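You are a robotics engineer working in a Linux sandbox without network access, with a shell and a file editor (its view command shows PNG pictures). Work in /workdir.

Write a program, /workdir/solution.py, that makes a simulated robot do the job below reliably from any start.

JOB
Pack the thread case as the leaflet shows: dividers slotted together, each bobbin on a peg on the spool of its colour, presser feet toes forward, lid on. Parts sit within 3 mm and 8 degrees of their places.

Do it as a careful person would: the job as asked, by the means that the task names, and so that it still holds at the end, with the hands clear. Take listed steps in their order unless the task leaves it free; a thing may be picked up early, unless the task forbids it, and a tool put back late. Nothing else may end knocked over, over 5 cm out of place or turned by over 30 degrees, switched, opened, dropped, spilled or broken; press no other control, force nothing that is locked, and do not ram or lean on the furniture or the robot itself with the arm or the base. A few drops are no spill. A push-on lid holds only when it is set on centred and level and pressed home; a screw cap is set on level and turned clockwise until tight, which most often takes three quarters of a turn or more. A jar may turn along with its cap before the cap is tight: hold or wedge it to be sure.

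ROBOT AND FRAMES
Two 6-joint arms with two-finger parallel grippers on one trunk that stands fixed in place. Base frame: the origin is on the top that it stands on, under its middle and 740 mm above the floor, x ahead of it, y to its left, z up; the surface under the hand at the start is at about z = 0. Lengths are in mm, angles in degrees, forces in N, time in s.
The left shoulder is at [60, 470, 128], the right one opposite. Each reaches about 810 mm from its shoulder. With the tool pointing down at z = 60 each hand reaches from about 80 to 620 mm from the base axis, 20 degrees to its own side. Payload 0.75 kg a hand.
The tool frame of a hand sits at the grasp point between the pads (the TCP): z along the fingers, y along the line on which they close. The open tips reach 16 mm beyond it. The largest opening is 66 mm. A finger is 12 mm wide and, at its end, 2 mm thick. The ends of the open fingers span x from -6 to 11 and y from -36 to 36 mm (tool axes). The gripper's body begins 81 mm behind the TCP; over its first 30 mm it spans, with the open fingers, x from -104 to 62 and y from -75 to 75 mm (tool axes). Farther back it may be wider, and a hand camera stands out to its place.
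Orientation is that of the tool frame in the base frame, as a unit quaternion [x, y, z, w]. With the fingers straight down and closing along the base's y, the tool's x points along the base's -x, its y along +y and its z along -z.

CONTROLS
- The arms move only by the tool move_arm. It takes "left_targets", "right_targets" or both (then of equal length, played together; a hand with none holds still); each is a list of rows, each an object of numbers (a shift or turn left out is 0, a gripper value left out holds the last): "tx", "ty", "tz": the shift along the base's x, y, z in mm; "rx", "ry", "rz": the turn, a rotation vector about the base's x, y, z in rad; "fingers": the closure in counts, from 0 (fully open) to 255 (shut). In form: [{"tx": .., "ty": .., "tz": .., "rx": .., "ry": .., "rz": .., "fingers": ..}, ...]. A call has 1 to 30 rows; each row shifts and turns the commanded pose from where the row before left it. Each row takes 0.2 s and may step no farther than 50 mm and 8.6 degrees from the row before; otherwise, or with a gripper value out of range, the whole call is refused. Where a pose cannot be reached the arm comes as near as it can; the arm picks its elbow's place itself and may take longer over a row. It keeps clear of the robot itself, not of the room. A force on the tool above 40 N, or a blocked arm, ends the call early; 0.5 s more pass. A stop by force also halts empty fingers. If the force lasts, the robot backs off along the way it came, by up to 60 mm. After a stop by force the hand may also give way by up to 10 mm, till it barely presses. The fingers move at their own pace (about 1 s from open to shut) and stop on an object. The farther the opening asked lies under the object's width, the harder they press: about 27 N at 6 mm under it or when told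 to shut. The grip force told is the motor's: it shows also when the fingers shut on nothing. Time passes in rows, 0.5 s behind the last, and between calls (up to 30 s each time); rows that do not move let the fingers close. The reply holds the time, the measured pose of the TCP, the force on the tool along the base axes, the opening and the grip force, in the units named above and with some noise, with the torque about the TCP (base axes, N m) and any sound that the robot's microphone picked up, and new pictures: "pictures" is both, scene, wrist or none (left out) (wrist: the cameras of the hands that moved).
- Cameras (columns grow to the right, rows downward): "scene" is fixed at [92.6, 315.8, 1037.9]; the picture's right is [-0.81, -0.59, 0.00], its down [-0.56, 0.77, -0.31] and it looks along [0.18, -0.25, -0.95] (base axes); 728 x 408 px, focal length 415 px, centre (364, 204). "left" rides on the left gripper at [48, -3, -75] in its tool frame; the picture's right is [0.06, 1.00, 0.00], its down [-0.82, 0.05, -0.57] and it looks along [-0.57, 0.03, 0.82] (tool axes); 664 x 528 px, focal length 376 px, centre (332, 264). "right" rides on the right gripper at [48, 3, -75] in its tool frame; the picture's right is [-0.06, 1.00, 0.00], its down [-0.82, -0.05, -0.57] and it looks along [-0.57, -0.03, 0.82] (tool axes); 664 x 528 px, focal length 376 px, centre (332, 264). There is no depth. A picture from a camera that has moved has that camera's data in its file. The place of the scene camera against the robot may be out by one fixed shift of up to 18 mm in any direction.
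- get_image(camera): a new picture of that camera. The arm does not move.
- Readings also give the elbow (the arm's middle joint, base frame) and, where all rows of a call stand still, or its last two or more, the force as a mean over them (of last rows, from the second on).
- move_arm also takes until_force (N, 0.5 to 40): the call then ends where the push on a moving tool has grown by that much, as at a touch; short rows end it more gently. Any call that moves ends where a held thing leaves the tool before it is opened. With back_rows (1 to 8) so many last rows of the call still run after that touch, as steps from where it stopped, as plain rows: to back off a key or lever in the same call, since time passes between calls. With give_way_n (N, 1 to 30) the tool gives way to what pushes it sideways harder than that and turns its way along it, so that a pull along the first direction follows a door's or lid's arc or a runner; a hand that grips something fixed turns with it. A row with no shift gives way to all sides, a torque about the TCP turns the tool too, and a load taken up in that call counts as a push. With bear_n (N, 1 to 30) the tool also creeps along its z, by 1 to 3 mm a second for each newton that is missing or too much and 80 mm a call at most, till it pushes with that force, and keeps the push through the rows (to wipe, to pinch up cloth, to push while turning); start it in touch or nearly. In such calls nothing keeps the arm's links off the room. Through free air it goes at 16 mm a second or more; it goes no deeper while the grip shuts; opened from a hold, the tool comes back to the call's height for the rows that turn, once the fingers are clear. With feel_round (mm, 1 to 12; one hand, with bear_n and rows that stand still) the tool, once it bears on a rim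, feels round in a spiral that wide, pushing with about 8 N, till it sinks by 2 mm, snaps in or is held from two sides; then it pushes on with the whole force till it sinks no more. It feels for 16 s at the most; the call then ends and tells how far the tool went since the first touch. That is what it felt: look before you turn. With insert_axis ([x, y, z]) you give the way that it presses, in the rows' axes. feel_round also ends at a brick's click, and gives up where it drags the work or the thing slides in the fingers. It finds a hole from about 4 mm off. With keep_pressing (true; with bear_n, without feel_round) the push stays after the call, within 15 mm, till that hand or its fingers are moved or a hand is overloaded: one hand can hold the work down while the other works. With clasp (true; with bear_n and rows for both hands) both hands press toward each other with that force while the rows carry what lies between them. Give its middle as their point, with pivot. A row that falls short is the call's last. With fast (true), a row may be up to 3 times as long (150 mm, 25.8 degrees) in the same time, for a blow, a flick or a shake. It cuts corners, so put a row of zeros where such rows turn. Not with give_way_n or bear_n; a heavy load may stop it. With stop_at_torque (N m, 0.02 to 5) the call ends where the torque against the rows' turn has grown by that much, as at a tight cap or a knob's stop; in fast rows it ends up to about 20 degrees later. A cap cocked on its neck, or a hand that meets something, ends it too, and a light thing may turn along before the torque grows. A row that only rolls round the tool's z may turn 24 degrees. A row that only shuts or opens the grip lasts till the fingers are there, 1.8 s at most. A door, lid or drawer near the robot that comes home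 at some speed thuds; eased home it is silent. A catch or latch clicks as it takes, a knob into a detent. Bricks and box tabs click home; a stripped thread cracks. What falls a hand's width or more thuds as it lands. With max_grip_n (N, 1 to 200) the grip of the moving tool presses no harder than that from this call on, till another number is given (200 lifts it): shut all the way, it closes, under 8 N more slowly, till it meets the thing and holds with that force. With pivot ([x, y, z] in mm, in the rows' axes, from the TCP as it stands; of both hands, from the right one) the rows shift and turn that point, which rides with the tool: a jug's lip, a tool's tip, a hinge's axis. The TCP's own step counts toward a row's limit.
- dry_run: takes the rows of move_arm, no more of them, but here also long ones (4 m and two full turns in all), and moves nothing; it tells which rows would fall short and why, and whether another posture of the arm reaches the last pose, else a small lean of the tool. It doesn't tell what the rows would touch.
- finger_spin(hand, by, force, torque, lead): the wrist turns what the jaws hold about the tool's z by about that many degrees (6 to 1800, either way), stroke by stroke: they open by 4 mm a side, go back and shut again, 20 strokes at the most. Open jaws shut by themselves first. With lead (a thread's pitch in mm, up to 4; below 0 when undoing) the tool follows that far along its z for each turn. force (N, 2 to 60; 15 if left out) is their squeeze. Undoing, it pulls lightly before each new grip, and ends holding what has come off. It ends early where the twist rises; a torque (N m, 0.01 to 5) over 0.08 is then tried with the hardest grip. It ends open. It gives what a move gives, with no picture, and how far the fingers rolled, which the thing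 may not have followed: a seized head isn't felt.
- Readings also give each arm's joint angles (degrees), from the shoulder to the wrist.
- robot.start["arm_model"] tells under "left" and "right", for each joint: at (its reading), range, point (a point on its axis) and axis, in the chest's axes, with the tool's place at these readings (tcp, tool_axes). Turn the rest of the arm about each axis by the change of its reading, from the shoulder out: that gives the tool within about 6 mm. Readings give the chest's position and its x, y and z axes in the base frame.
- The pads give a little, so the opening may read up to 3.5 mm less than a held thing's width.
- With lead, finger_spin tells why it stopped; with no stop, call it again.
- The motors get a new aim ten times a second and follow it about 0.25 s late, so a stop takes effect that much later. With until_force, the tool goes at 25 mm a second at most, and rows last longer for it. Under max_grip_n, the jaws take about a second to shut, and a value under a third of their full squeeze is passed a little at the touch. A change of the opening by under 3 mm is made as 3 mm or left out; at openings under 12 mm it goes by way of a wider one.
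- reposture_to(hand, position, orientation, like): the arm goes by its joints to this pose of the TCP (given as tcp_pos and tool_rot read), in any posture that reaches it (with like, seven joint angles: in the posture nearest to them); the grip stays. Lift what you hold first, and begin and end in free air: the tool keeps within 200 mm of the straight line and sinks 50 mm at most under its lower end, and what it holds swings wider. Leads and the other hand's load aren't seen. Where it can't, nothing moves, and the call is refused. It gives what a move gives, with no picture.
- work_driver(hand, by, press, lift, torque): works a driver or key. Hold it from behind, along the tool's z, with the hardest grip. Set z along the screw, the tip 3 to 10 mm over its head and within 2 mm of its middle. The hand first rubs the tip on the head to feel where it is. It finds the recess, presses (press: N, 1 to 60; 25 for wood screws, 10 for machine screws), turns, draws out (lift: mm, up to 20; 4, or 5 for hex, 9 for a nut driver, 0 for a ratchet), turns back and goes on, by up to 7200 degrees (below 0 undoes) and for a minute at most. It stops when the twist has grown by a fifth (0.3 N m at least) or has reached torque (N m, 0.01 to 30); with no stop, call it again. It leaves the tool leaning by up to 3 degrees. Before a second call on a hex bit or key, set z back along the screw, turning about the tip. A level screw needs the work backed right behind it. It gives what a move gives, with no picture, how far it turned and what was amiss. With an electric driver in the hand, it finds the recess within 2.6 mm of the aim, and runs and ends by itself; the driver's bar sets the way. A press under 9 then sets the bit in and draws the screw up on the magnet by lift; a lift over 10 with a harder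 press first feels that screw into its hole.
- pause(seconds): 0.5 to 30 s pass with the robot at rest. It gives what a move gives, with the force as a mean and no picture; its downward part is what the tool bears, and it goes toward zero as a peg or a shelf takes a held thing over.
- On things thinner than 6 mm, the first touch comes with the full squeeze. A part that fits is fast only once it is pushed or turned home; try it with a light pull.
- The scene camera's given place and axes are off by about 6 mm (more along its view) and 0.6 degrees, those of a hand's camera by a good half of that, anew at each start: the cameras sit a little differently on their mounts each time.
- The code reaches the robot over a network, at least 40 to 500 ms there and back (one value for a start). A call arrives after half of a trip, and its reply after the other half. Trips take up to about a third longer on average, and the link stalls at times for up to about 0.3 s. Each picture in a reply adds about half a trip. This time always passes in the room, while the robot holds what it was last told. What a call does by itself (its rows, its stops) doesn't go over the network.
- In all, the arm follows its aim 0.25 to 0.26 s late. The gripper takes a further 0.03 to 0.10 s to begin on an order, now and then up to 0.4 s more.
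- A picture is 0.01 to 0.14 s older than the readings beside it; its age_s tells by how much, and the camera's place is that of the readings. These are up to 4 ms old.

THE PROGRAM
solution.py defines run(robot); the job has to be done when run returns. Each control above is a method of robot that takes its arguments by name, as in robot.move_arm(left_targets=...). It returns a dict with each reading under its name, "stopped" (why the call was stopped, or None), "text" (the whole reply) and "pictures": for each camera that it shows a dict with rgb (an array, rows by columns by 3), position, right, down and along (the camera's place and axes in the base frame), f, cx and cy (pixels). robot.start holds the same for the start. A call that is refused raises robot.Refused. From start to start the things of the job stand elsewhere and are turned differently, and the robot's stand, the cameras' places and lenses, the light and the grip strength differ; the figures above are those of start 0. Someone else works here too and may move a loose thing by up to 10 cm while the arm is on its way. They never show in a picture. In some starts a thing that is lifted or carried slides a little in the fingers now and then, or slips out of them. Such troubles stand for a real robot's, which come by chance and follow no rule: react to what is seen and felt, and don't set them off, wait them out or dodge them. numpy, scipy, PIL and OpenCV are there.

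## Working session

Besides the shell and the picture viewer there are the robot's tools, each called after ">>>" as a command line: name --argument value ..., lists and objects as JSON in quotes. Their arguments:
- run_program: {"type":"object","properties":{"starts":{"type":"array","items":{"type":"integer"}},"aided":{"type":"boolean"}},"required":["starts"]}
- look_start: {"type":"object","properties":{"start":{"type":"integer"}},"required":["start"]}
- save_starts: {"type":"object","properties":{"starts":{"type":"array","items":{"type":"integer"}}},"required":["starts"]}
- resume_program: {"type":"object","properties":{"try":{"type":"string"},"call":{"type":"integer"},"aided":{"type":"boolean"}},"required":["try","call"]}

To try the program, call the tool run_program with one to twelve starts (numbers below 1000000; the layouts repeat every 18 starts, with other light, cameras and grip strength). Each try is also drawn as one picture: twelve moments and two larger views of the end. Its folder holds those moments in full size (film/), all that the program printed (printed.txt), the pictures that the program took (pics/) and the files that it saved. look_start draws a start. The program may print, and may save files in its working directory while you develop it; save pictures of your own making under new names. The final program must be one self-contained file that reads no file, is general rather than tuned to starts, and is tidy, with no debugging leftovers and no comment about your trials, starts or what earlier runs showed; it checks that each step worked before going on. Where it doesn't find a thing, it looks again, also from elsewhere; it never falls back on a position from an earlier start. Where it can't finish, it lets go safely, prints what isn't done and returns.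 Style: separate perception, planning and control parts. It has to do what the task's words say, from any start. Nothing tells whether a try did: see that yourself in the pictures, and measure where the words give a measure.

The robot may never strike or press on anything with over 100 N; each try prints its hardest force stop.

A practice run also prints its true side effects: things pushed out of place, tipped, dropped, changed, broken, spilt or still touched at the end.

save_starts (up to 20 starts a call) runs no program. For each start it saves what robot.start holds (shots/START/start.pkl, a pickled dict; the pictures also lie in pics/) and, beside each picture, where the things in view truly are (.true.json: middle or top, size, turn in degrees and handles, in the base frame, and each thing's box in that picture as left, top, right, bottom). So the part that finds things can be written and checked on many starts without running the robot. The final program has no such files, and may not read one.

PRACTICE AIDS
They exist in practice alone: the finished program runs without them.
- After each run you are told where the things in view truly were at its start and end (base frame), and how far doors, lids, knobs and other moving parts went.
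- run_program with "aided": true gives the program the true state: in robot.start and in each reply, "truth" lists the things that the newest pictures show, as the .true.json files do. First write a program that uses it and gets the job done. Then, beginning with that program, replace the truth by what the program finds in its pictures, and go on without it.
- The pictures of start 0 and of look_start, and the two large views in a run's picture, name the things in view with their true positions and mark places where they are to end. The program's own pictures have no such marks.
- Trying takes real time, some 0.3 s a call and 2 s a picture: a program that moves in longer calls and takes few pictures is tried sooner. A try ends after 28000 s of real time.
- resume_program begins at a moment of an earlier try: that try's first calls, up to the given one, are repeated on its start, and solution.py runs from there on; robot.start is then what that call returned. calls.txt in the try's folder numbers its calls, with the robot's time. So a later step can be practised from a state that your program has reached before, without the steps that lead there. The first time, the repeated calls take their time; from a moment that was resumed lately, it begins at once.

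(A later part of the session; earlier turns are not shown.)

```bash
cd /workdir/dev && cat p2_parts.py
```

```text
# ============================================================================
# The parts of the kit (mm; each frame has its origin under the part's middle)
# ============================================================================

TABLE, PLASTER, PAPER, INK = (165, 158, 138), (165, 161, 150), (218, 212, 196), (132, 125, 110)
WHITE, STEEL, BLACK, GOLD = (207, 204, 192), (192, 187, 174), (48, 48, 46), (172, 128, 45)
RED, TEAL, PURPLE = (162, 45, 47), (44, 124, 116), (108, 65, 128)
YELLOW, BLUE, MIRROR, GLASS = (207, 189, 124), (66, 88, 128), (205, 204, 198), (140, 140, 123)
BEECH, OAK, WALNUT, FELT = (165, 137, 97), (143, 116, 82), (90, 67, 50), (58, 64, 59)

FLOOR, LEDGE, BAY, ROW, WALL = 7.0, 22.0, 67.0, 31.0, 33.5
SLANT = pose(rotation=spin(0, -30))


def darker(colour, share):
    return tuple(np.multiply(colour, share))


def case_shape():
    """The label is on the front wall, at -y."""
    boxes = [((-99.5, 99.5), (-60.5, 60.5), (0, FLOOR), FELT), ((-36, 36), (-69, -68.5), (4, 20), WHITE)]
    for s in (-1, 1):
        for x, y, z in ((107.5, 68.5, (0, LEDGE)), (103.5, 64.5, (LEDGE, 29.5))):
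            boxes += [((-x, x), (s * 60.5, s * y), z, WALNUT), ((s * 99.5, s * x), (-60.5, 60.5), z, WALNUT)]
        for rib in np.array([(-6, -2.9), (2.9, 6)]):
            boxes.append(((s * 99.5, s * 94.7), rib, (FLOOR, 28.5), WALNUT))
            boxes += [(rib + x, (s * 60.5, s * 55.7), (FLOOR, 28.5), WALNUT) for x in (-WALL, WALL)]
    return Shape(boxes)


def leaflet_shape():
    """The leaning board with its pictures; it faces -y."""
    boxes = [((-212, 212), (0, 3), (z, z + 44), PAPER, SLANT) for z in range(0, 308, 44)]
    boxes.append(((-212, 212), (3, 170), (0, 1), darker(PAPER, 0.7)))
    prints = [((-191, -116), (206, 240), FELT), ((-68, 14), (26, 74), darker(INK, 0.7)), ((70, 179), (16, 84), darker(INK, 0.8)),
              ((-181, -123), (22, 58), INK), ((103, 198), (101, 156), INK)]
    prints += [((x - 37, x + 37), (204, 240), INK) for x in (-52, 50, 152)]
    prints += [((x - 35, x + 35), (110, 148), INK) for x in (-152, -51, 50)]
    return Shape(boxes + [(x, (-0.1, 0), z, colour, SLANT) for x, z, colour in prints])


def rack_shape():
    spans = ((-54, -42.6), (-37.4, -2.6), (2.6, 37.4), (42.6, 54))
    return Shape([((-60, 60), (-56, 56), (0, 10), darker(OAK, 0.75))]
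                 + [((x - 6.8, x + 6.8), y, (10, 17.7), darker(OAK, 0.85)) for x in (-42, 42) for y in spans])


def divider_shape(half, notches, side):
    """A plate with chamfered notches in its upper (side 1) or lower (side -1) half."""
    ends = np.r_[-half, np.add.outer(notches, (-2.6, 2.6)).ravel(), half]
    inward = np.r_[0, np.tile((-1.5, 1.5), len(notches)), 0]
    back, root, neck, mouth = 12 + side * np.array([-12, -0.5, 10.5, 12])
    boxes = [((-half, half), (-2, 2), (back, root), BEECH)]
    boxes += [(x, (-2, 2), z, BEECH) for xs, z in ((ends, (root, neck)), (ends + inward, (neck, mouth))) for x in xs.reshape(-1, 2)]
    return Shape(boxes + [((-1.06, 1.06), (-2, 2), (-1.06, 1.06), BEECH, pose((x, 0, neck), spin(1, 45))) for x in (ends + inward)[1:-1]])


def spool_shape(colour):
    return Shape(cones=[(0, 2, 21.9, 21.9, darker(WHITE, 0.7)), (2, 51, 21.4, 21.4, colour), (51, 56, 21.4, 17.9, colour),
                        (56, 57.95, 13.95, 13.95, WHITE), (57.95, 58, 4.7, 4.7, darker(WHITE, 0.33))])


def peg_shape():
    return Shape(cones=[(0, 2.5, 2.6, 3.5, WHITE), (2.5, 16.1, 3.5, 3.5, WHITE), (16.1, 24.3, 10.5, 10.5, WHITE),
                        (24.3, 36, 2.6, 2.6, WHITE), (36, 38, 2.6, 1.6, WHITE)])


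def bobbin_shape(colour):
    return Shape(cones=[(0, 1, 12.5, 12.5, colour), (1, 10, 11.2, 11.2, colour), (10, 10.95, 12.5, 12.5, colour),
                        (10.95, 11, 3, 3, darker(colour, 0.4))])


def oil_shape():
    return Shape(cones=[(0, 46, 20.8, 20.8, YELLOW), (46, 50.5, 20.8, 18.6, YELLOW), (50.5, 55.4, 18.6, 9.4, YELLOW),
                        (55.4, 63.7, 9.5, 9.5, WHITE), (63.7, 78, 4.3, 2, RED)])


def tin_shape():
    return Shape(cones=[(0, 35.7, 22.8, 22.8, BLUE), (35.7, 45, 23.1, 23.1, MIRROR)])


def block_shape():
    boxes = [((-29.5, 29.5), (-23, 23), (0, 28.2), OAK), ((-26, 26), (-19, 19), (28.2, 28.3), darker(OAK, 0.66))]
    for s in (-1, 1):
        boxes.append(((-29.5, 29.5), (s * 18.9, s * 23), (28.2, 38), OAK))
        boxes += [((s * a, s * b), (-18.9, 18.9), (28.2, 38), OAK) for a, b in ((6.9, 12.1), (25.9, 29.5))]
    return Shape(boxes)


def foot_shape(colour):
    """The toes point along -y."""
    boxes = [((-6, 6), (-1, 18), (0, 3.8), colour), ((-3.85, 3.85), (0, 10.8), (3.8, 23.5), colour)]
    boxes += [((-3.85, 3.85), y, (23.5, 38), colour) for y in ((0, 3.2), (7.6, 10.8))]
    for x in ((-6, -1.1), (1.1, 6)):
        boxes += [(x, (-11, -1), (0, 3.8), colour), (x, (-8, 0), (0, 3.8), colour, pose((0, -11, 0), spin(0, -28)))]
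    return Shape(boxes)


class Grip:
    """Where the pads press on a part, by what yaw from its y axis they close, and how wide it is there.

    A grip across corners is not square: it will do to move the part on the table, but not to fit it.
    """

    def __init__(self, point, yaw, width, cost=0.0):
        self.point, self.yaw, self.width, self.cost = np.array(point, float), yaw, width, cost
        self.square = yaw % 90 == 0


class Kind:
    """A sort of part: its shape, its symmetry, the ways it can lie and the ways to hold it.

    Its lips are the heights over its seat at which it may catch. It is captive if the seat holds it on all sides.
    """

    def __init__(self, shape, folds=1, tumbles=(), grips=(), force=15.0, lips=(), captive=False, mass=0.0):
        self.shape, self.grips, self.force, self.lips, self.captive = shape, grips, force, lips, captive
        self.turns = np.array([standing(0, 0, 0, yaw) for yaw in np.arange(0, 360, 15 if shape.round else 360 / folds)])
        self.mark, self.loads, self.rests, self.mass = shape, [[]], [np.eye(4)], mass
        for axis, angle in tumbles:
            turn = spin(axis, angle)
            self.rests.append(pose(np.r_[-(turn @ shape.middle)[:2], -(shape.hull @ turn[2]).min()], turn))
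        low, high = shape.hull.min(0), shape.hull.max(0)
        self.sole = np.array([low, (*high[:2], 0)]) * (not shape.round)
        self.long = shape.radius > 50
        self.skin = lattice(np.c_[low, high], 15) if self.long else shape.hull


def divider_kind(shape, offsets):
    grips = [Grip((s * x, 0, 14), 0, 4, x / 40) for x in offsets for s in ((-1, 1) if x else (1,))]
    return Kind(shape, 2, [(0, 90), (0, 180)], grips, force=27, lips=[23, 11.5], captive=True)


def spool_kind(colour):
    return Kind(spool_shape(colour), 1, [(1, 90), (1, 180)], [Grip((0, 0, 38), 0, 43.5), Grip((0, 0, 46), 0, 43.5, 0.6)])


def bobbin_kind(colour):
    grips = [Grip((0, 0, 4), 0, 25), Grip((0, 0, 6.5), 0, 25, 0.5)]
    return Kind(bobbin_shape(colour), 1, [(1, 90)], grips, force=20, lips=[14], captive=True)


def foot_kind(colour):
    grips = [Grip((0, 5.4, z), yaw, width, cost) for z, cost in ((20, 0), (27, 0.3), (33, 0.8))
             for yaw, width in ((90, 7.7), (0, 10.8))] + [Grip((0, 5.4, 20), yaw, 13.1, 4) for yaw in (-45, 45)]
    return Kind(foot_shape(colour), 1, [(1, 93), (1, -93), (0, -101), (0, 119)], grips, force=25, lips=[10], captive=True)


POLE = Kind(Shape(cones=[(0, 8, 52, 52, BLACK), (8, 600, 34, 34, BLACK)]))
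ARM_BASE = Kind(Shape(cones=[(0, 22, 108, 108, BLACK), (22, 170, 86, 86, BLACK)]))
BACK_WALL = Kind(Shape([((x, x + 200), (186, 260), (0, 600), PLASTER) for x in range(-800, 800, 200)]))
CASE = Kind(case_shape())
LEAFLET = Kind(leaflet_shape())
RACK = Kind(rack_shape(), 2)
BOBBIN_STRIP = Kind(Shape([((-83, 83), (-25.5, 25.5), (0, 16), darker(OAK, 0.93))]), 2)
PEG_STRIP = Kind(Shape([((-82.5, 82.5), (-25.5, 25.5), (0, 26), OAK)]), 2)
LONG_DIVIDER = divider_kind(divider_shape(98.5, (-WALL, WALL), 1), (0, 18, 55, 78))
SHORT_DIVIDER = divider_kind(divider_shape(59.5, (0,), -1), (16, 25, 42))
DIVIDERS = LONG_DIVIDER, SHORT_DIVIDER
SPOOLS = {'red': spool_kind(RED), 'teal': spool_kind(TEAL), 'purple': spool_kind(PURPLE)}
BOBBINS = {'red': bobbin_kind(RED), 'teal': bobbin_kind(TEAL), 'purple': bobbin_kind(PURPLE)}
FEET = {'gold': foot_kind(GOLD), 'white': foot_kind(STEEL), 'black': foot_kind(BLACK)}
PEG = Kind(peg_shape(), 1, [(1, 66), (1, 90), (1, 120)], [Grip((0, 0, 23.7), 0, 21)], force=20, lips=[16], captive=True)
OIL = Kind(oil_shape(), 1, [(1, 90)], [Grip((0, 0, 35), 0, 42), Grip((0, 0, 41), 0, 42, 0.6)], force=10)
TIN = Kind(tin_shape(), 1, [(1, 90), (1, 180)], [Grip((0, 0, 32), 0, 46), Grip((0, 0, 39), 0, 46, 0.6)])
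BLOCK = Kind(block_shape(), 2, [(0, 90), (1, 90), (0, 180)],
             [Grip((0, 0, 31), 0, 46), Grip((0, 0, 31), 90, 59, 0.4), Grip((0, 0, 34), 90, 59, 0.8)], force=20, lips=[23])
HANDLE = ((-36, 36), (-7.8, 7.8), (73, 97.7), BLACK)
LID = Kind(Shape([((-107.8, 107.8), (-68.6, 68.6), (0, 73), GLASS), HANDLE]), 2, (), [Grip((0, 0, 83), 0, 16)], force=27, lips=[7.5], mass=0.55)
LID.mark = Shape([HANDLE])

RACK_SLOTS = [standing(0, y, 10) for y in (-40, 0, 40)]
BOBBIN_POSTS = [standing(x, 0, 24) for x in (-58, 0, 58)]
RACK.loads = [[(kind.shape, slot) for kind, slot in zip((SHORT_DIVIDER, SHORT_DIVIDER, LONG_DIVIDER), RACK_SLOTS)]]
BOBBIN_STRIP.loads = [[(kind.shape, BOBBIN_POSTS[i - first]) for i, kind in enumerate(BOBBINS.values())] for first in range(3)]
SEATS = [(RACK, RACK_SLOTS, (LONG_DIVIDER, SHORT_DIVIDER)),
         (BOBBIN_STRIP, BOBBIN_POSTS, tuple(BOBBINS.values())),
         (PEG_STRIP, [standing(x, 0, 10) for x in (-56, 0, 56)], (PEG,))]
```

```bash
cd /workdir/dev && cat p9_job.py
```

```text
# ============================================================================
# Control: looking round
# ============================================================================

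class Scout:
    """Takes the cameras to where things can be seen. One arm works at a time, while the other is parked."""

    def __init__(self, robot, world, planner):
        self.robot, self.world, self.planner, self.parked = robot, world, planner, set()

    def park(self, hand):
        if hand not in self.parked:
            hand.follow(self.planner.route(hand, heading((250, 560 * hand.sign, 280), 25 * hand.sign, 0), hand.gap))
            self.parked.add(hand)

    def look(self, hand, goal, straight=False):
        """Takes a hand to a pose, open unless it holds something, and gives the view from there."""
        self.park(next(other for other in self.world.hands if other is not hand))
        self.parked.discard(hand)
        gap = None if hand.held else WIDEST
        path = hand.line(hand.tool.pose, goal, 12) if straight else self.planner.route(hand, goal, gap or hand.gap)
        hand.follow(path, gap, picture=True)
        return self.world.hand_view(hand)

    def look_at(self, point, distance, wish=lambda tools: 0, hands=None):
        """A view of a point, by the hand that has the easiest way."""
        ways = [(*self.planner.vantage(hand, point, distance, wish), hand) for hand in hands or self.world.hands]
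        cost, goal, hand = min(ways, key=lambda way: way[0] + 1.5 * (way[2] in self.parked))
        if not np.isfinite(cost):
            raise Setback('no hand has a view of that spot')
        return self.look(hand, goal)

    def look_from(self, thing, way, distance, hands=None):
        """A view of a thing, from a side given in its own axes if that can be."""
        way = thing.pose[:3, :3] @ way
        return self.look_at(thing.pose[:3, 3], distance, lambda tools: 3 * (tools[:, :3, 2] - tools[:, :3, 0]) @ way, hands)

    def two_sides(self, case, distance):
        for way in ((0.5, -0.85, 0), (-0.85, 0.5, 0)):
            yield self.look_from(case, way, distance)

    def look_aslant(self, case, way):
        """A low view of one of the case's long walls."""
        wall, way = apply(case.pose, np.multiply(way, 69) + (0, 0, 12)), case.pose[:3, :3] @ way
        return self.look_at(wall, 240, lambda tools: 12 * (tools[:, :3, 2] - 0.3 * tools[:, :3, 0]) @ way)

    def overhead(self):
        for hand in self.world.hands:
            self.park(hand)
        return self.world.overhead_view(self.robot.get_image(camera='scene')['pictures']['scene'])

    def sweep(self, hand, across=235):
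        """Views along the hand's half of the table."""
        views = []
        for x, pitch in ((440, 12), (380, 0), (220, 0), (60, 0)):
            with contextlib.suppress(Setback):
                goal = self.planner.within_reach(hand, heading((x, across * hand.sign, 327), 0, pitch))
                views.append(self.world.kept(self.look(hand, goal)))
        return views

    def outlooks(self, spot):
        """More and more views to search in, beginning where a thing was last seen."""
        yield []
        if spot is not None:
            yield [self.world.kept(self.look_at(spot, 330))]
        yield [self.overhead()]
        for across in (235, 90):
            for hand in self.world.hands:
                yield self.sweep(hand, across)

    def confirm(self, thing):
        """Takes a close look at a doubtful sighting."""
        world, spot = self.world, apply(thing.pose, thing.kind.shape.middle)
        try:
            view = self.look_at(spot, 165 + 1.3 * thing.kind.shape.radius, lambda tools: 4 * np.abs(tools[:, 2, 0] + 0.45))
            thing.lost = True
            if world.find(thing, [view], world.CONFIRMED, spot[:2]):
                return True
        except Setback:
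            thing.lost = True
        world.false_leads.append((thing.kind, spot[:2]))
        return False

    def locate(self, thing, views=()):
        """Finds a lost thing, in the given views or else in new ones."""
        new, spot = [], None if thing.parent is None or views else thing.pose[:3, 3] * (1, 1, thing.parent is not self.world.table)
        try:
            for more in self.outlooks(spot):
                new += more
                for _ in range(3 if views or new else 0):
                    if not self.world.find(thing, [*views, *new], last_seen=spot):
                        break
                    if self.confirm(thing):
                        return
            raise Setback(f'the {thing.name} is not to be found')
        finally:
            self.world.discard(new)
            self.world.false_leads.clear()


# ============================================================================
# Control: picking parts up and putting them down
# ============================================================================

class Descent:
    """The last stretch of a held part's way, down into its seat."""

    PECKS = ((0, 0), (0, 0), (1.1, 0), (-1.1, 0), (0, -1.1), (0, 1.1),
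             (1.5, 1.5), (-1.5, -1.5), (1.5, -1.5), (-1.5, 1.5), (2.3, 0), (-2.3, 0), (0, -2.3), (0, 2.3))
    WIGGLES = (1.8, 2.6)

    def __init__(self, hand, place, turn):
        self.hand, self.thing, self.kind, self.place, self.turn = hand, hand.held, hand.held.kind, place, turn
        self.final = place is self.thing.place

    @property
    def seat(self):
        return self.place.pose @ self.turn

    def goal(self, height, aside=(0, 0)):
        """The tool pose that has the part at a height over its seat."""
        return pose((*aside, height)) @ self.seat @ inverse(self.thing.local)

    def off(self):
        """Where the part's sole is against the seat."""
        return apply(self.thing.pose - self.seat, self.kind.sole).mean(0)

    def aim(self):
        """Where to set the part down: if what carries it is a little off, on the side that makes up for that."""
        return np.clip((self.thing.ideal() - self.seat)[:2, 3], -1.5, 1.5) * self.final

    def miss(self):
        return self.off()[:2] - self.aim()

    def passes(self, lip, aside, width):
        """Takes the part past a lip, wiggling by a width if it catches. A long part tilts unfelt, so it always enters that way."""
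        if not self.kind.long or lip < self.place.depth:
            self.hand.glide(self.goal(lip - 7, aside), 4, free=False)
        if width and self.off()[2] > lip - 4:
            self.hand.wiggle(self.seat, lip - 3, lip - 7, width)
        return self.off()[2] < lip - 4

    def enter(self):
        """Lines the part up and lets it down past all lips. A small one that catches is lifted and tried a little aside."""
        small = self.kind.shape.radius < 35
        for peck, width in [(peck, 0) for peck in self.PECKS] if small else [((0, 0), width) for width in self.WIGGLES]:
            aside = self.seat[:2, :2] @ peck
            self.hand.glide(self.goal(self.place.depth + 4, aside))
            self.hand.settle(self.goal(self.place.depth + 4, aside), apply(self.thing.local, self.kind.sole), 1.0)
            if all(self.passes(lip, aside, width) for lip in self.place.lips):
                return True
        return False

    def touch_down(self):
        """Sets the part down, again and again till the readings have it on the spot. The lid is pressed home."""
        lead, ground = np.zeros(2), 0
        for within in 0.15 * np.arange(8) + (6 if self.kind.long or not self.final else 1.2 if self.kind.captive else 0.7):
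            self.hand.glide(self.goal(ground - 2.5, self.aim() + lead), 5, free=False)
            if self.kind is LID and self.final:
                self.hand.glide(self.goal(-20), 3, free=False)
                self.hand.glide(self.goal(-3), 5, free=False)
            if self.off()[2] > min([6, *np.multiply(self.place.lips, 0.4)]):
                return False
            if np.linalg.norm(self.miss()) < within:
                return True
            lead, ground = np.clip(lead - 0.4 * self.miss(), -1.2, 1.2), max(self.off()[2], 0)
            self.hand.glide(self.goal(ground + 3.5, self.aim() + lead), free=False)
        return False


class Handler:
    """Moves parts, with a look before and after each step."""

    def __init__(self, world, planner, scout):
        self.world, self.planner, self.scout = world, planner, scout

    def check(self, view, thing, needed=True):
        seen = self.world.measure(view, thing, loose=True)
        if seen is False or needed and not seen:
            thing.lost = True
            raise Setback(f'the {thing.name} is not where it was')

    def watch(self, view, thing, needed=True):
        """Measures what a thing rests on, then the thing itself."""
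        if isinstance(thing, Thing):
            self.watch(view, thing.parent, False)
            self.check(view, thing, needed)

    def clear_above(self, thing, grasp):
        """The tool pose of a grasp, raised till the fingertips are just over the part."""
        tool = thing.pose @ grasp
        tips = apply(tool, [(-5, 0, 16), (5, 0, 16)])[:, 2].min()
        return raised(tool, apply(thing.pose, thing.kind.shape.hull)[:, 2].max() - tips + 8)

    def pick(self, thing, hold):
        hand, grasp, width = hold.hand, hold.grasp, hold.grip.width
        opening = min(width + SPREAD, WIDEST)
        with self.planner.trial(thing.pose @ grasp):
            self.watch(self.scout.look(hand, self.planner.lookout(hand, thing.pose @ grasp)), thing)
            hand.glide(self.clear_above(thing, grasp), 25, gap=opening, picture=True)
            self.watch(self.world.hand_view(hand), thing)
            hand.glide(thing.pose @ grasp)
            hand.settle(thing.pose @ grasp, BITE[None], 1.2, 0.8 if thing.kind.shape.radius < 25 else 0.4)
            hand.shut(thing.kind.force)
            if not width - 4.5 < hand.gap < width + 2.5 or hand.gap < 0.8:
                hand.open(opening)
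                raise Setback(f'the fingers did not close well on the {thing.name}')
        self.world.jostled(thing.parent)
        self.world.take_up(hand, thing, grasp)
        hand.glide(raised(hand.tool.pose, 30), 8, free=False)

    def watch_place(self, view, place):
        """Measures what a place is on. Seated dividers, with their sharp edges, tell best where the case is."""
        self.watch(view, place.parent, False)
        for landmark in self.world.known():
            if landmark.seated() and landmark.kind in DIVIDERS:
                self.world.belief.loosen(landmark, (0.15, 0.15, 0, 0, 0, 0.08))
                self.world.measure(view, landmark)

    def watch_both(self, view, hand, place, wary):
        """Measures the held part and its place in one picture. False if the part seems to have slid in the fingers.

        A divider is seen edge on, which tells too little to judge that.
        """
        edge_on = hand.held.kind in DIVIDERS
        seen = self.world.measure(view, hand.held, loose=wary and not edge_on, wary=True)
        self.watch_place(view, place)
        return edge_on or seen is not False

    def approach(self, hand, place):
        """Brings the held part close over its place, in the turn that suits the hand."""
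        thing = hand.held
        for wary in (True, False):
            cost, turn = self.planner.turn_at(hand, place)
            if not np.isfinite(cost):
                raise Setback(f'the {thing.name} cannot be set down as it is held')
            descent = Descent(hand, place, turn)
            if all(self.watch_both(self.scout.look(hand, descent.goal(height), straight), hand, place, wary)
                   for height, straight in ((place.hover, False), (place.depth + 9, True))):
                return descent
            if wary:
                aside = self.planner.within_reach(hand, descent.goal(place.hover + 35) @ pose((0, 30, 0)))
                self.world.measure(self.scout.look(hand, aside), thing, loose=True)
        if descent.final:
            raise Setback(f'the {thing.name} does not sit in the fingers as it should')
        return descent

    def lower(self, descent, wary):
        """Lets the held part down into its place, and makes sure by feel and by sight that it is there."""
        hand, thing, place = descent.hand, descent.thing, descent.place
        entered = descent.enter()
        for within in (4,) if thing.kind.captive else (1.0, 1.3, 1.8):
            home = entered and descent.touch_down()
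            self.world.jostled(thing)
            if place.lips:
                self.world.jostled(place.parent)
            if home and thing.kind.long or not descent.final:
                return
            if not home:
                break
            hand.snap()
            if not self.watch_both(self.world.hand_view(hand), hand, place, wary) and wary:
                break
            if np.linalg.norm(descent.miss()) < within:
                return
        hand.glide(raised(hand.tool.pose, place.depth + 8 - descent.off()[2]), free=False)
        raise Setback(f'the {thing.name} does not go home')

    def put(self, hand, place, wary=True):
        thing = hand.held
        descent = self.approach(hand, place)
        with self.planner.trial(descent.goal(0)):
            self.lower(descent, wary)
        grasp, opening = inverse(thing.local), self.planner.opening(hand)
        self.world.set_down(thing, place.parent, place.local @ descent.turn)
        hand.open(opening)
        hand.glide(raised(hand.tool.pose, (self.clear_above(thing, grasp) - hand.tool.pose)[2, 3]), 8)
        if thing.kind is LID and descent.final:
            return self.check_lid(thing)
        view = self.scout.look(hand, self.planner.lookout(hand, thing.pose @ grasp))
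        self.watch_place(view, place)
        self.check(view, thing)

    def check_lid(self, lid):
        """Measures from two sides how the lid lies on the case."""
        self.world.belief.loosen(lid, *lid.slack())
        for view in self.scout.two_sides(lid.parent, 330):
            self.watch(view, lid)

    def level(self, hand):
        """Presses a held divider on the table, which squares it up in case it has swung in the fingers."""
        thing, place = hand.held, self.planner.refuge(hand)
        descent = self.approach(hand, place)
        hand.glide(descent.goal(-9), 4, free=False)
        hand.glide(descent.goal(descent.off()[2] - 2), free=False)
        grasp = inverse(thing.local)
        self.world.set_down(thing, place.parent, place.local @ descent.turn)
        self.world.take_up(hand, thing, grasp)
        self.world.belief.loosen(thing, (3, 0, 0, 0, 0, 0))
        hand.snap()
        self.world.measure(self.world.hand_view(hand), thing)
        hand.glide(raised(hand.tool.pose, 30), 8, free=False)

    def recover(self):
        """After a setback: notes a part that has left the fingers, and gets each hand into free air."""
        for hand in self.world.hands:
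            if hand in self.scout.parked:
                continue
            thing = hand.held
            with contextlib.suppress(Setback):
                if thing:
                    hand.shut(thing.kind.force)
                elif hand.gap < WIDEST - 1:
                    hand.open(max(hand.gap + 4, 13))
            if thing and hand.gap < max(0.8, min(grip.width for grip in thing.kind.grips) - 4.5):
                hand.hold(None)
                self.world.belief.attach(thing, self.world.table)
                thing.lost = True
            if hand.tool.pose[2, 3] < 130:
                with contextlib.suppress(Setback):
                    hand.glide(self.planner.within_reach(hand, raised(hand.tool.pose, 35)), free=False)


# ============================================================================
# The job
# ============================================================================

class Job:
    """Finds the kit, then packs it step by step as the leaflet shows."""

    ATTEMPTS = 10
    SHIFT, TURN = 3, 8

    def __init__(self, robot):
        belief, readings = Belief(), robot.pause(seconds=0.5)
        self.hands = [Hand(robot, side, belief, readings) for side in ('left', 'right')]
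        self.world = World(belief, self.hands)
        self.planner = Planner(self.world)
        self.scout = Scout(robot, self.world, self.planner)
        self.handler = Handler(self.world, self.planner, self.scout)
        self.case, self.lid, self.leaflet = Thing('case', CASE), Thing('lid', LID), Thing('leaflet', LEAFLET)
        self.block = Thing('foot block', BLOCK)
        self.cans = [Thing('oil bottle', OIL), Thing('pin tin', TIN)]
        self.dividers = [Thing('long divider', LONG_DIVIDER)] + [Thing('short divider', SHORT_DIVIDER) for _ in range(2)]
        self.pegs = [Thing('peg', PEG) for _ in range(3)]
        self.spools, self.bobbins, self.feet = ([Thing(f'{colour} {name}', kind) for colour, kind in kinds.items()]
                                                for name, kinds in (('spool', SPOOLS), ('bobbin', BOBBINS), ('foot', FEET)))
        self.holders = [Thing('rack', RACK), Thing('bobbin strip', BOBBIN_STRIP), Thing('peg strip', PEG_STRIP)]
        self.contents = [*self.dividers, *self.spools, *self.pegs, *self.bobbins, self.block, *self.cans, *self.feet]

    def survey(self, strict):
        """Finds the case, learns each arm's errors from views of it, and takes stock of the table.

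        If strict, a case that is not in the same place in all views is a setback.
        """
        world, scout, case = self.world, self.scout, self.case
        views = [scout.overhead()]
        world.find_leaflet(self.leaflet, views)
        if world.find(case, views) < world.SURE:
            case.lost = True
            scout.locate(case, views)
        for hand in self.hands:
            for distance, way in ((340, (0, -hand.sign, 0)), (300, (-1, 0, 0)), (280, (0, hand.sign, 0))):
                view = scout.look_from(case, way, distance, [hand])
                if world.measure(view, case) is False and strict:
                    raise Setback('the case is not where it was')
                views.append(world.kept(view))
            views += scout.sweep(hand)
        for side in (-1, 1):
            if world.face_case(case, views) < world.PLAIN_LABEL:
                views.append(world.kept(scout.look_aslant(case, (0, side, 0))))
        world.face_case(case, views)
        world.find_leaflet(self.leaflet, views)
        things = [*self.spools, self.block, *self.cans, *self.holders, self.lid, *self.dividers, *self.bobbins, *self.pegs, *self.feet]
        for thing in [thing for thing in things if world.find(thing, views) < world.SURE]:
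            if thing.lost or not scout.confirm(thing):
                with contextlib.suppress(Setback):
                    scout.locate(thing, views)
        world.discard(views)

    def steps(self):
        """The leaflet's steps: parts that are alike, and their places as parent and pose."""
        case, columns = self.case, (-1, 0, 1)
        yield self.dividers[:1], [(case, standing(0, 0, FLOOR))]
        yield self.dividers[1:], [(case, standing(x, 0, FLOOR, 90)) for x in (-WALL, WALL)]
        for spool, column in zip(self.spools, columns):
            yield [spool], [(case, standing(column * BAY, ROW, FLOOR))]
        yield self.pegs, [(spool, standing(0, 0, 41.9)) for spool in self.spools]
        for bobbin, spool in zip(self.bobbins, self.spools):
            yield [bobbin], [(next(peg for peg in self.pegs if peg.place.parent is spool), standing(0, 0, 24.3))]
        yield [self.block], [(case, standing(0, -28.5, FLOOR))]
        for can, column in zip(self.cans, (-1, 1)):
            yield [can], [(case, standing(column * BAY, -ROW, FLOOR))]
        for foot, column in zip(self.feet, columns):
            yield [foot], [(self.block, standing(column * 19, 0, 28.3))]

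    def in_place(self, thing, within=SHIFT):
        if thing not in self.world.known() or not thing.seated():
            return False
        off, shape = inverse(thing.place.local) @ thing.local, thing.kind.shape
        if thing is self.lid:
            return apply(off - np.eye(4), shape.hull)[:, 2].max() < 5.5 and np.linalg.norm(off[:2, 3]) < 4.5
        turn = tilt_of(off) if shape.round else min(np.linalg.norm(step_of(off @ turn)[3:]) for turn in thing.kind.turns)
        share = 1 if thing.kind.captive else within / self.SHIFT + 0.25 * (thing in self.cans)
        return np.linalg.norm(apply(off - np.eye(4), (0, 0, shape.middle[2]))) < share * self.SHIFT and turn < share * self.TURN * 0.7

    def advance(self, thing, attempt):
        """One go at taking a part to its place, or to a stopover on the way. After some failures it is gripped anew."""
        place, hand = thing.place, next((hand for hand in self.hands if hand.held is thing), None)
        if hand is None:
            hold = self.planner.transfer(thing, place)
            hand, place = hold.hand, hold.place
            self.handler.pick(thing, hold)
        elif attempt % 2 == 1 and thing in self.dividers:
            self.handler.level(hand)
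        elif attempt % 3 == 2 and thing not in self.dividers:
            place = self.planner.refuge(hand)
        self.handler.put(hand, place, wary=attempt % 3 != 1)

    def bring(self, thing, place):
        """Goes on till a part sits in its place, aiming at a good margin at first."""
        thing.place = place
        for attempt in range(self.ATTEMPTS + 1):
            try:
                for needed in (*place.parent.chain(), *(thing.chain() if thing.parent else (*self.holders, thing))):
                    if needed.lost:
                        self.scout.locate(needed)
                if self.in_place(thing, 1.2 + 0.25 * attempt):
                    return self.world.square_up(thing)
                if attempt < self.ATTEMPTS:
                    self.advance(thing, attempt)
            except Setback as setback:
                print(setback)
                self.handler.recover()
        raise Setback(f'the {thing.name} could not be put in its place')

    def fill(self, things, spots):
        """Puts parts that are alike into their places, the hardest to handle first."""
        skyline = max(apply(other.pose, other.kind.shape.hull)[:, 2].max() for other in self.world.things if other.rides_on(self.case))
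        things, places = list(things), [Place(*spot, things[0].kind.lips, skyline) for spot in spots]
        while things:
            costs = np.array([[self.planner.direct(thing, place).cost if len(things) > 1 and not thing.lost else 0
                               for place in places] for thing in things])
            hardest = costs.min(1).argmax()
            self.bring(things.pop(hardest), places.pop(costs[hardest].argmin()))

    def inspect(self):
        """Looks the packed case over from two sides. Gives the parts that are gone, or that stand too far off with their load."""
        verdicts = []
        for view in self.scout.two_sides(self.case, 260):
            self.handler.watch(view, self.case)
            verdicts.append([self.world.measure(view, thing, loose=True) for thing in self.contents])
        for thing, seen in zip(self.contents, zip(*verdicts)):
            thing.lost = thing in (*self.bobbins, *self.cans, *self.feet) and False in seen and True not in seen
        strays = [thing.chain()[1] for thing in self.contents if np.linalg.norm((thing.pose - thing.ideal())[:2, 3]) > 0.72 * self.SHIFT]
        return [thing for thing in self.contents if thing.lost or thing in strays]

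    def pack(self):
        for things, spots in self.steps():
            self.fill(things, spots)
        for _ in range(2):
            try:
                faulty = self.inspect()
                for thing in faulty:
                    self.bring(thing, thing.place)
                if not faulty:
                    break
            except Setback as setback:
                if not all(thing.seated() for thing in self.contents):
                    raise
                print(setback)
                if self.case.lost:
                    self.scout.locate(self.case)
        self.fill([self.lid], [(self.case, standing(0, 0, LEDGE))])

    def wind_up(self):
        """Sets down whatever is still held, clears the hands, and tells what is not done."""
        for hand, _ in itertools.product(sorted(self.hands, key=lambda hand: not hand.held), range(3)):
            try:
                if hand.held:
                    self.handler.put(hand, self.planner.refuge(hand), wary=False)
                self.scout.park(hand)
            except Setback:
                self.handler.recover()
        missing = [thing.name for thing in (*self.contents, self.lid) if not self.in_place(thing)]
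        print('Not in place: ' + ', '.join(missing) if missing else 'The thread case is packed.')


def surveyed_job(robot):
    for attempts_left in (2, 1, 0):
        job = Job(robot)
        try:
            job.survey(strict=attempts_left > 0)
            break
        except Setback as setback:
            print(setback)
            job.case.lost = True
    return job


def run(robot):
    job = surveyed_job(robot)
    try:
        if not job.case.lost:
            job.pack()
    except Setback as setback:
        print(setback)
    job.wind_up()
```

```bash
cd /workdir/dev && cat p6_world.py
```

```text
# ============================================================================
# Perception: the things on the table
# ============================================================================

class Thing(Frame):
    """A part, holder or fixture. Its parent is the table, the thing that carries it, or a tool."""

    def __init__(self, name, kind):
        self.name, self.kind, self.parent, self.local = name, kind, None, None
        self.lost, self.handled, self.place = True, False, None

    def chain(self):
        """The things that carry this one, the lowest first, and then itself."""
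        return [*self.parent.chain(), self] if isinstance(self.parent, Thing) else [self]

    def rides_on(self, other):
        return other in self.chain()

    def rides_on_table(self):
        return not isinstance(self.chain()[0].parent, Tool)

    def seated(self):
        """Whether the thing stands in its place, more or less."""
        return bool(self.place) and self.parent is self.place.parent and tilt_of(self.local) < 10 \
            and np.linalg.norm((self.local - self.place.local)[:3, 3]) < (4 if self.kind.captive else 12)

    def ideal(self):
        """The pose that the thing would have if it and all that carries it were exactly in place."""
        return self.place.parent.ideal() @ self.place.local if self.place else self.pose

    def cover(self):
        """What of the thing hides others. The glass of the lid, once that has been lifted, is looked through."""
        return self.kind.mark if self.handled else self.kind.shape

    def level(self):
        """A frame with upright axes at the thing's middle, in the thing's own frame."""
        return pose(self.kind.shape.middle, self.pose[:3, :3].T)

    def slack(self):
        """How the thing may have shifted unseen: a doubt, and the pose in the thing that it is about."""
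        turn = min(300 / self.kind.shape.radius, 9)
        if isinstance(self.parent, Tool):
            return (2.5, 0.3, 3.5, 1, turn + 3, 1), inverse(self.local) @ pose(BITE)
        if self.seated() and self.kind is LID:
            return (3, 3, 2, 1.5, 1.5, 1.5), self.level()
        tightness = 12 if self.seated() and self.kind.captive else 2 if isinstance(self.parent, Thing) else 1
        return np.array([6, 6, 0.2, 0.2, 0.2, turn]) / tightness, self.level()


class Sighting:
    """Where a thing may be: how well it matches there, what it rests on, and its pose on the table."""

    def __init__(self, score, parent, t):
        self.score, self.parent, self.pose = score, parent, t


class Probe:
    """Compares one view with one thing, at poses in the camera's frame."""

    def __init__(self, world, view, thing):
        self.world, self.view, self.thing, self.shape = world, view, thing, thing.kind.shape
        self.up, self.others = world.table_in(view)[:3, 2], world.bodies(view.camera, thing)
        self.guess, self.cov = world.belief.guess(view.camera, thing)
        self.doubt = np.sqrt(np.trace(self.cov[:3, :3]) / 2)
        self.slack, self.about = thing.slack()

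    def in_view(self):
        return self.view.shows(apply(self.guess, self.thing.kind.skin)).mean() >= np.clip((self.doubt - 2) / 8, 0.02, 0.6)

    def fitted(self, start, loose=False):
        spread = carry_step(self.about) * self.slack * loose
        return fit_edges(self.view, lambda t: visible_edges(self.view, self.shape, t, self.others, self.up),
                         start, 2 * self.cov + spread @ spread.T)

    def colours(self, t):
        return Stencil(self.view, [(self.shape, np.eye(4))], t, self.up, self.others, 900).scores(t[None])[:, 0]

    def off_colour(self):
        """Whether the thing may look quite unlike itself: in the fingers' shadow, behind the glass, or as gold in a glare."""
        return not self.thing.rides_on_table() or any(other.kind is LID and other.handled for other in self.world.things) \
            or self.thing.kind is FEET['gold'] and unit(self.guess[:3, 3]) @ self.up < -0.9

    def slid(self, reach, yaws):
        """The pose, within a reach on the table, at which the colours of the thing and its load match best."""
        world, table = self.world, self.world.table_in(self.view)
        now = inverse(world.table.pose) @ self.thing.pose
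        footing = standing(*now[:2, 3])
        group = [(body, inverse(footing) @ now @ t) for body, t in [(self.shape, np.eye(4))] + world.load_of(self.thing)]
        held = [(other.cover(), inverse(world.table.pose) @ other.pose) for other in world.known() if not other.rides_on_table()]
        return table @ slide(self.view, table, group, footing, reach, yaws, held).pose @ group[0][1]

    def nearest(self):
        """The fit where the thing is believed to be."""
        if self.doubt > 6 and self.thing.rides_on_table():
            self.guess = self.slid(2.5 * self.doubt, [0])
        return self.fitted(self.guess)

    def shifted(self, near):
        """A clearly better fit within the thing's slack, if there is one. A held part may have swung far about the pads."""
        swings = np.multiply((0, -1.2, 1.2, -2.4, 2.4), self.slack[4]) if isinstance(self.thing.parent, Tool) else [0]
        starts = [self.guess @ self.about @ pose(rotation=spin(1, swing)) @ inverse(self.about) for swing in swings]
        best, bar = None, 2 * self.colours(near.pose)[0] + (0.6 if len(swings) > 1 else 0.4)
        for fit in filter(None, (self.fitted(start, True) for start in starts)):
            vote = favour(self.view, self.shape, near.pose, fit.pose, self.up, self.others)
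            if vote is not None:
                merit = vote + 3 * np.log(fit.support / near.support) + 2 * self.colours(fit.pose)[0]
                best, bar = (fit, merit) if merit > bar else (best, bar)
        return best

    def outdone(self, fit, match):
        """Whether a large thing, which partly fits where it was even after a long shift, fits better farther off."""
        if not self.thing.kind.long or self.thing.parent is not self.world.table:
            return False
        far = self.fitted(self.slid(110, (-20, 0, 20)), True)
        return bool(far) and far.count > fit.count / 2 and np.abs(apply(far.pose - fit.pose, self.shape.hull)).max() > 8 \
            and far.match > fit.match and far.match + self.colours(far.pose)[0] > fit.match + match + 0.1


class World:
    """Keeps the belief about all things up to date with the pictures."""

    RESTING = (0.15, 0.3, 0.3)
    SURE, CONFIRMED, LIKELY = 0.72, 0.45, 0.3
    PLAIN_LABEL = 12

    def __init__(self, belief, hands):
        self.belief, self.hands, self.things = belief, hands, []
        self.table = belief.add(Frame(None, np.eye(4)), (0.001, 0.001, 1.5, 0.1, 0.1, 0.001))
        self.overhead, self.finger_fits, self.false_leads = None, {hand: 0 for hand in hands}, []
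        self.wall = Thing('wall', BACK_WALL)
        self.set(Thing('pole', POLE), self.table, standing(-8, 0), 0.1, 0.1)
        for hand in hands:
            self.set(Thing('arm base', ARM_BASE), self.table, standing(*hand.linkage.shoulder[:2]), 0.1, 0.1)

    # -- the things -----------------------------------------------------------

    def set(self, thing, parent, local, mm, degrees, resting=RESTING):
        """Takes a thing to rest at a pose, with a doubt about its place and heading."""
        thing.parent, thing.local, thing.lost = parent, local, False
        self.belief.put(thing, parent, local, (mm, mm, *resting, degrees), thing.level())
        if thing not in self.things:
            shape = thing.kind.shape
            twins = [other for other in self.things if other.kind.shape.radius == shape.radius]
            thing.scale = twins[0].scale if twins else self.belief.add(Scale((0, 0, 0.8 * shape.height)), [0.3 + 15 / shape.radius])
            self.things.append(thing)

    def known(self):
        lost = [thing for thing in self.things if thing.lost]
        return [thing for thing in self.things if not any(thing.rides_on(other) for other in lost)]

    def load_of(self, thing):
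        """What a thing carries, as bodies in its frame."""
        riders = [other for other in self.things if other is not thing and other.rides_on(thing) and not other.lost]
        return [(other.cover(), inverse(thing.pose) @ other.pose) for other in riders if other is not self.wall]

    def bodies(self, frame, but=None):
        """Shape and pose in a frame of each thing that can hide another."""
        base = inverse(frame.pose)
        return [(thing.cover(), base @ thing.pose) for thing in self.known() if thing is not but]

    def jostled(self, thing):
        """A thing that was touched may have given way a little, and so may what it rests on."""
        if isinstance(thing, Thing):
            slack, about = thing.slack()
            self.belief.loosen(thing, np.divide(slack, 8 if thing.parent is self.table else 4), about)
            self.jostled(thing.parent)

    def take_up(self, hand, thing, grasp):
        """The pads centre and square a part; along them it stays where it was."""
        bite = pose(BITE)
        off = step_of(inverse(hand.tool.pose @ bite) @ thing.pose @ grasp @ bite) * (1, 0, 1, 0, 1, 0)
        local = bite @ nudge(off) @ inverse(grasp @ bite)
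        self.belief.put(thing, hand.tool, local, (0.6, 0.3, 0.6, 0.8, 1.2, 0.8), inverse(local) @ bite)
        hand.hold(thing)
        thing.handled = True

    def set_down(self, thing, parent, seat):
        """A held part comes to rest near a seat, as far off it as it is now and the seat allows."""
        play = 0.5 if thing.kind.captive and parent is not self.table else 4
        off = apply(inverse(parent.pose) @ thing.pose - seat, thing.kind.sole).mean(0)
        self.set(thing, parent, standing(*np.clip(off[:2], -play, play)) @ seat, min(play, 1), min(2 * play, 2), (0.35, 0.2, 0.2))

    def square_up(self, thing):
        """Of the frames that a symmetric part can be given, takes the one that lines up with its place."""
        if not self.load_of(thing):
            self.belief.turn(thing, max(thing.kind.turns, key=lambda turn: np.trace(inverse(thing.place.local) @ thing.local @ turn)))

    # -- views ----------------------------------------------------------------

    def table_in(self, view):
        return inverse(view.camera.pose) @ self.table.pose

    def balanced(self, view):
        table = self.table_in(view)
        pixels = np.argwhere(view.free[::BALANCE_GRID, ::BALANCE_GRID])[:, ::-1] * float(BALANCE_GRID)
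        eye, rays = inverse(table)[:3, 3], view.rays(pixels) @ table[:3, :3]
        x, y, _ = (eye + rays * eye[2] / np.maximum(-rays[:, 2:], 1e-3)).T
        pixels = pixels[(x > AREA[0][0]) & (x < AREA[0][1]) & (np.abs(y) < 560)]
        if len(pixels) > 20:
            balance(view, self.bodies(view.camera), table[:3, 2], pixels)
        return view

    def hand_view(self, hand):
        """The hand's newest picture. The first ones also tell how the camera sits, by the fingers in them."""
        view = View(hand.picture, hand.camera)
        if self.finger_fits[hand] < 4 and hand.gap > 60:
            self.finger_fits[hand] += 1
            fit = fit_edges(view, lambda t: finger_edges(hand.gap), *self.belief.guess(hand.camera, hand.tool))
            self.belief.observe(hand.camera, hand.tool, fit)
        hide_fingers(view, hand.camera.local, hand.gap)
        return self.balanced(view)

    def overhead_view(self, picture):
        if self.overhead is None:
            axes = Rotation.from_matrix(np.array([picture['right'], picture['down'], picture['along']]).T).as_matrix()
            self.overhead = self.belief.add(Frame(None, pose(picture['position'], axes)), (9, 9, 12, 0.5, 0.5, 0.5))
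        view = View(picture, self.overhead)
        for hand in self.hands:
            tool, joints, _ = hand.linkage.frames(hand.tool.q)
            chain = apply(inverse(self.overhead.pose), [*joints[1:4], apply(tool, (-10, 0, -100)), tool[:3, 3]])
            for a, b, width in zip(chain, chain[1:], (130, 110, 130, 120)):
                ends = np.round(view.project(np.array([a, b]))).astype(int)
                cv2.line(view.free, *map(tuple, ends.tolist()), 0, int(width * view.f / a[2]))
        return self.balanced(view)

    def kept(self, view):
        """Gives a view a frame of its own, so that it stays true when the hand moves on."""
        view.camera = self.belief.add(Frame(view.camera, np.eye(4)), np.zeros(6))
        self.belief.attach(view.camera, None)
        return view

    def discard(self, views):
        for view in views:
            if view.camera is not self.overhead:
                self.belief.remove(view.camera)

    # -- measuring ------------------------------------------------------------

    def measure(self, view, thing, loose=False, wary=False):
        """Refines a thing's pose with a view. True if it is there, False if it is not, None if the view cannot tell.

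        A loose thing may have shifted since it was last seen; if wary, such a shift is not followed and gives False.
        """
        probe = Probe(self, view, thing)
        if not probe.in_view():
            return None
        near = probe.nearest()
        fit = loose and near and probe.shifted(near) or near
        shifted = fit is not near
        match, weight = probe.colours(fit.pose if fit else probe.guess)
        if probe.off_colour():
            match = max(match, 0.05)
        least = np.clip(probe.doubt / 12, 0.2, 0.55) + (0.15 if shifted else -0.2 * thing.seated())
        if not fit or fit.match < 0.13 or match + fit.match < least:
            return False if weight > (6 if thing.seated() else 2) else None
        if shifted and wary or loose and probe.outdone(fit, match):
            return False
        if shifted:
            self.belief.loosen(thing, *thing.slack())
        self.belief.observe(view.camera, thing, fit)
        return True

    def face_case(self, case, views):
        """Turns the case's frame so that its label is in front. Gives how clearly the views tell."""
        along = np.r_[np.linspace(-30, 30, 20), np.linspace(-90, -45, 10), np.linspace(45, 90, 10)]
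        strip, evidence = np.c_[along, np.full(40, -69), np.full(40, 12)], 0
        for view, side in itertools.product(views, (1, -1)):
            t = inverse(view.camera.pose) @ case.pose @ standing(0, 0, 0, 90 - 90 * side)
            seen = apply(t, strip)
            shown = view.shows(seen) & (cast_all(self.bodies(view.camera, case), seen / seen[:, 2:])[0] > seen[:, 2])
            height = 16 * view.f / seen[10, 2] * (t[:3, 1] @ unit(seen[10]))
            if shown[:20].sum() > 8 and shown[20:].sum() > 4 and height > 3:
                light = view.tones(seen)[:, 2]
                contrast = np.median(light[:20][shown[:20]]) - np.median(light[20:][shown[20:]])
                evidence += side * np.clip(contrast / 0.3 - 1, -1, 1) * (height - 3)
        if evidence < 0:
            self.belief.turn(case, standing(0, 0, 0, 180))
        return abs(evidence)

    # -- searching ------------------------------------------------------------

    def support(self, xy):
        """What lies under a point of the table, and the height of its top there."""
        best = self.table, 0.0
        for thing in self.known():
            if thing.kind in (CASE, RACK, BOBBIN_STRIP, PEG_STRIP):
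                t = inverse(thing.pose) @ self.table.pose
                height = 200 - thing.kind.shape.cast(apply(t, (*xy, 200)), -t[None, :3, 2])[0][0]
                best = (thing, height) if height > best[1] else best
        return best

    def vacant(self, points, kind):
        """Which points over the table are not taken by a known thing; a small part may be in the case or under the glass."""
        free = np.ones(points.shape[:-1], bool)
        for thing in self.known():
            shape = thing.kind.shape
            if thing.rides_on_table() and (thing.kind not in (CASE, LID) or kind.long):
                local = apply(inverse(thing.pose) @ self.table.pose, np.insert(points[..., :2], 2, 10, -1))
                low, high = shape.hull.min(0) - (2, 2, 90), shape.hull.max(0) + (2, 2, 90)
                inside = ((local > low) & (local < high)).all(-1)
                if tilt_of(thing.pose) > 30:
                    inside &= np.linalg.norm(local - shape.middle, axis=-1) < shape.radius
                elif shape.round:
                    inside &= np.linalg.norm(local[..., :2], axis=-1) < high[0]
                free &= ~inside
        for other, spot in self.false_leads:
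            free &= (other is not kind) | (np.linalg.norm(points[..., :2] - spot, axis=-1) > 15)
        return free

    def seats_for(self, thing):
        """The empty seats of the holders that take a thing, with the one it was last in and the one it belongs in."""
        seats = [(holder, seat) for holder in self.things for holder_kind, poses, kinds in SEATS
                 if holder.kind is holder_kind and thing.kind in kinds for seat in poses]
        seats += [(at.parent, at.local) for at in (thing, thing.place) if at and thing.handled]
        return [(holder, seat) for holder, seat in seats if holder in self.known()
                and not any(other.parent is holder and np.abs(other.local - seat).max() < 9 for other in self.known())]

    def sightings(self, thing, views, rests, load, near):
        """Where a thing may be, in a seat or on the table in one of some rests."""
        views, others, found = [(view, self.table_in(view)) for view in views], self.bodies(self.table), []
        kind = thing.kind
        group = [(kind.shape, np.eye(4)), *load]

        def close(points):
            return near is None or np.linalg.norm(points[..., :2] - near, axis=-1) < kind.shape.radius + 15

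        for holder, seat in self.seats_for(thing):
            t = inverse(self.table.pose) @ holder.pose @ seat
            if close(t[:3, 3]):
                found.append((holder, sight(views, group, t, 7 * kind.shape.round, [0], others), np.eye(4)))
                found[-1][1].score += 0.12 * (thing.seated() and holder is thing.parent)
        solid, clear = ([body for body in others if (body[0] is CASE.shape) == hollow] for hollow in (False, True))
        leads = spots(views, kind.mark, 20 if near is None else 4, lambda points: self.vacant(points, kind) & close(points), solid, clear)
        for rank, xy in enumerate(leads):
            if any(match.score > 1 - 0.06 * rank for _, match, _ in found if match.score > 0.4):
                break
            parent, height = self.support(xy)
            for rest in rests:
                period = 360 if load or tilt_of(rest) > 1 else 1 if kind.shape.round else 360 / len(kind.turns)
                match = sight(views, [(shape, rest @ t) for shape, t in group], standing(*xy, height),
                              0.4 * kind.mark.radius + 2, np.arange(0, period, 20), others)
                if self.vacant(apply(match.pose @ rest, kind.shape.middle), kind):
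                    found.append((parent, match, rest))
        found = sorted(found, key=lambda each: -each[1].score)[:8]
        return [Sighting(match.score + outline_match(match, kind.shape, rest, others) - 0.08 * (tilt_of(rest) > 1), parent, match.pose @ rest)
                for parent, match, rest in found if match.score > 0.05]

    def adopt(self, thing, sighting, views):
        """Takes a sighting for true and refines it with the views, the nearest first."""
        views = sorted(views, key=lambda view: np.linalg.norm(view.camera.pose[:3, 3] - sighting.pose[:3, 3]))
        unsure = np.sqrt(np.trace(self.belief.guess(None, views[0].camera)[1][:3, :3])) > 12
        local = inverse(sighting.parent.pose) @ self.table.pose @ sighting.pose
        self.set(thing, sighting.parent, local, 20 if unsure else 2.5 + thing.kind.shape.radius / 40, 4)
        for view in views[:8]:
            self.measure(view, thing)

    def find(self, thing, views, least=LIKELY, near=None, last_seen=None):
        """Looks for a lost thing, anywhere or only near a spot. Gives how well it matched, or 0 if it stays lost.

        Far from where it was last seen, it has to match better.
        """
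        kind, loads = thing.kind, [self.load_of(thing)] if thing in self.things else thing.kind.loads
        found = [sighting for load in loads for sighting in self.sightings(thing, views, kind.rests[:1], load, near)]
        if len(kind.rests) > 1 and all(sighting.score < self.SURE + 0.15 for sighting in found):
            found += self.sightings(thing, views, kind.rests[1:], [], near)
        for sighting in found if last_seen is not None else []:
            sighting.score -= np.clip((np.linalg.norm(sighting.pose[:3, 3] - last_seen) - 130) / 600, 0, 0.25)
        best = max(found, key=lambda sighting: sighting.score, default=None)
        if best is None or best.score < least:
            return 0
        self.adopt(thing, best, views)
        return best.score

    def find_leaflet(self, leaflet, views):
        """The board stands beyond the things, before the wall, and faces the robot."""
        t = standing(540, 0, 0, -90)
        for span, ticks, turn in ((180, 25, 0), (12, 5, 3), (6, 5, 2), (3, 3, 1), (1.5, 3, 0.5)):
            poses = t @ planar_steps(span, ticks, turn)
            t = poses[np.argmax(sum(print_match(view, self.table_in(view) @ poses) for view in views))]
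        self.set(leaflet, self.table, t, 0.1, 0.1)
        self.set(self.wall, leaflet, np.eye(4), 0.1, 0.1)
```

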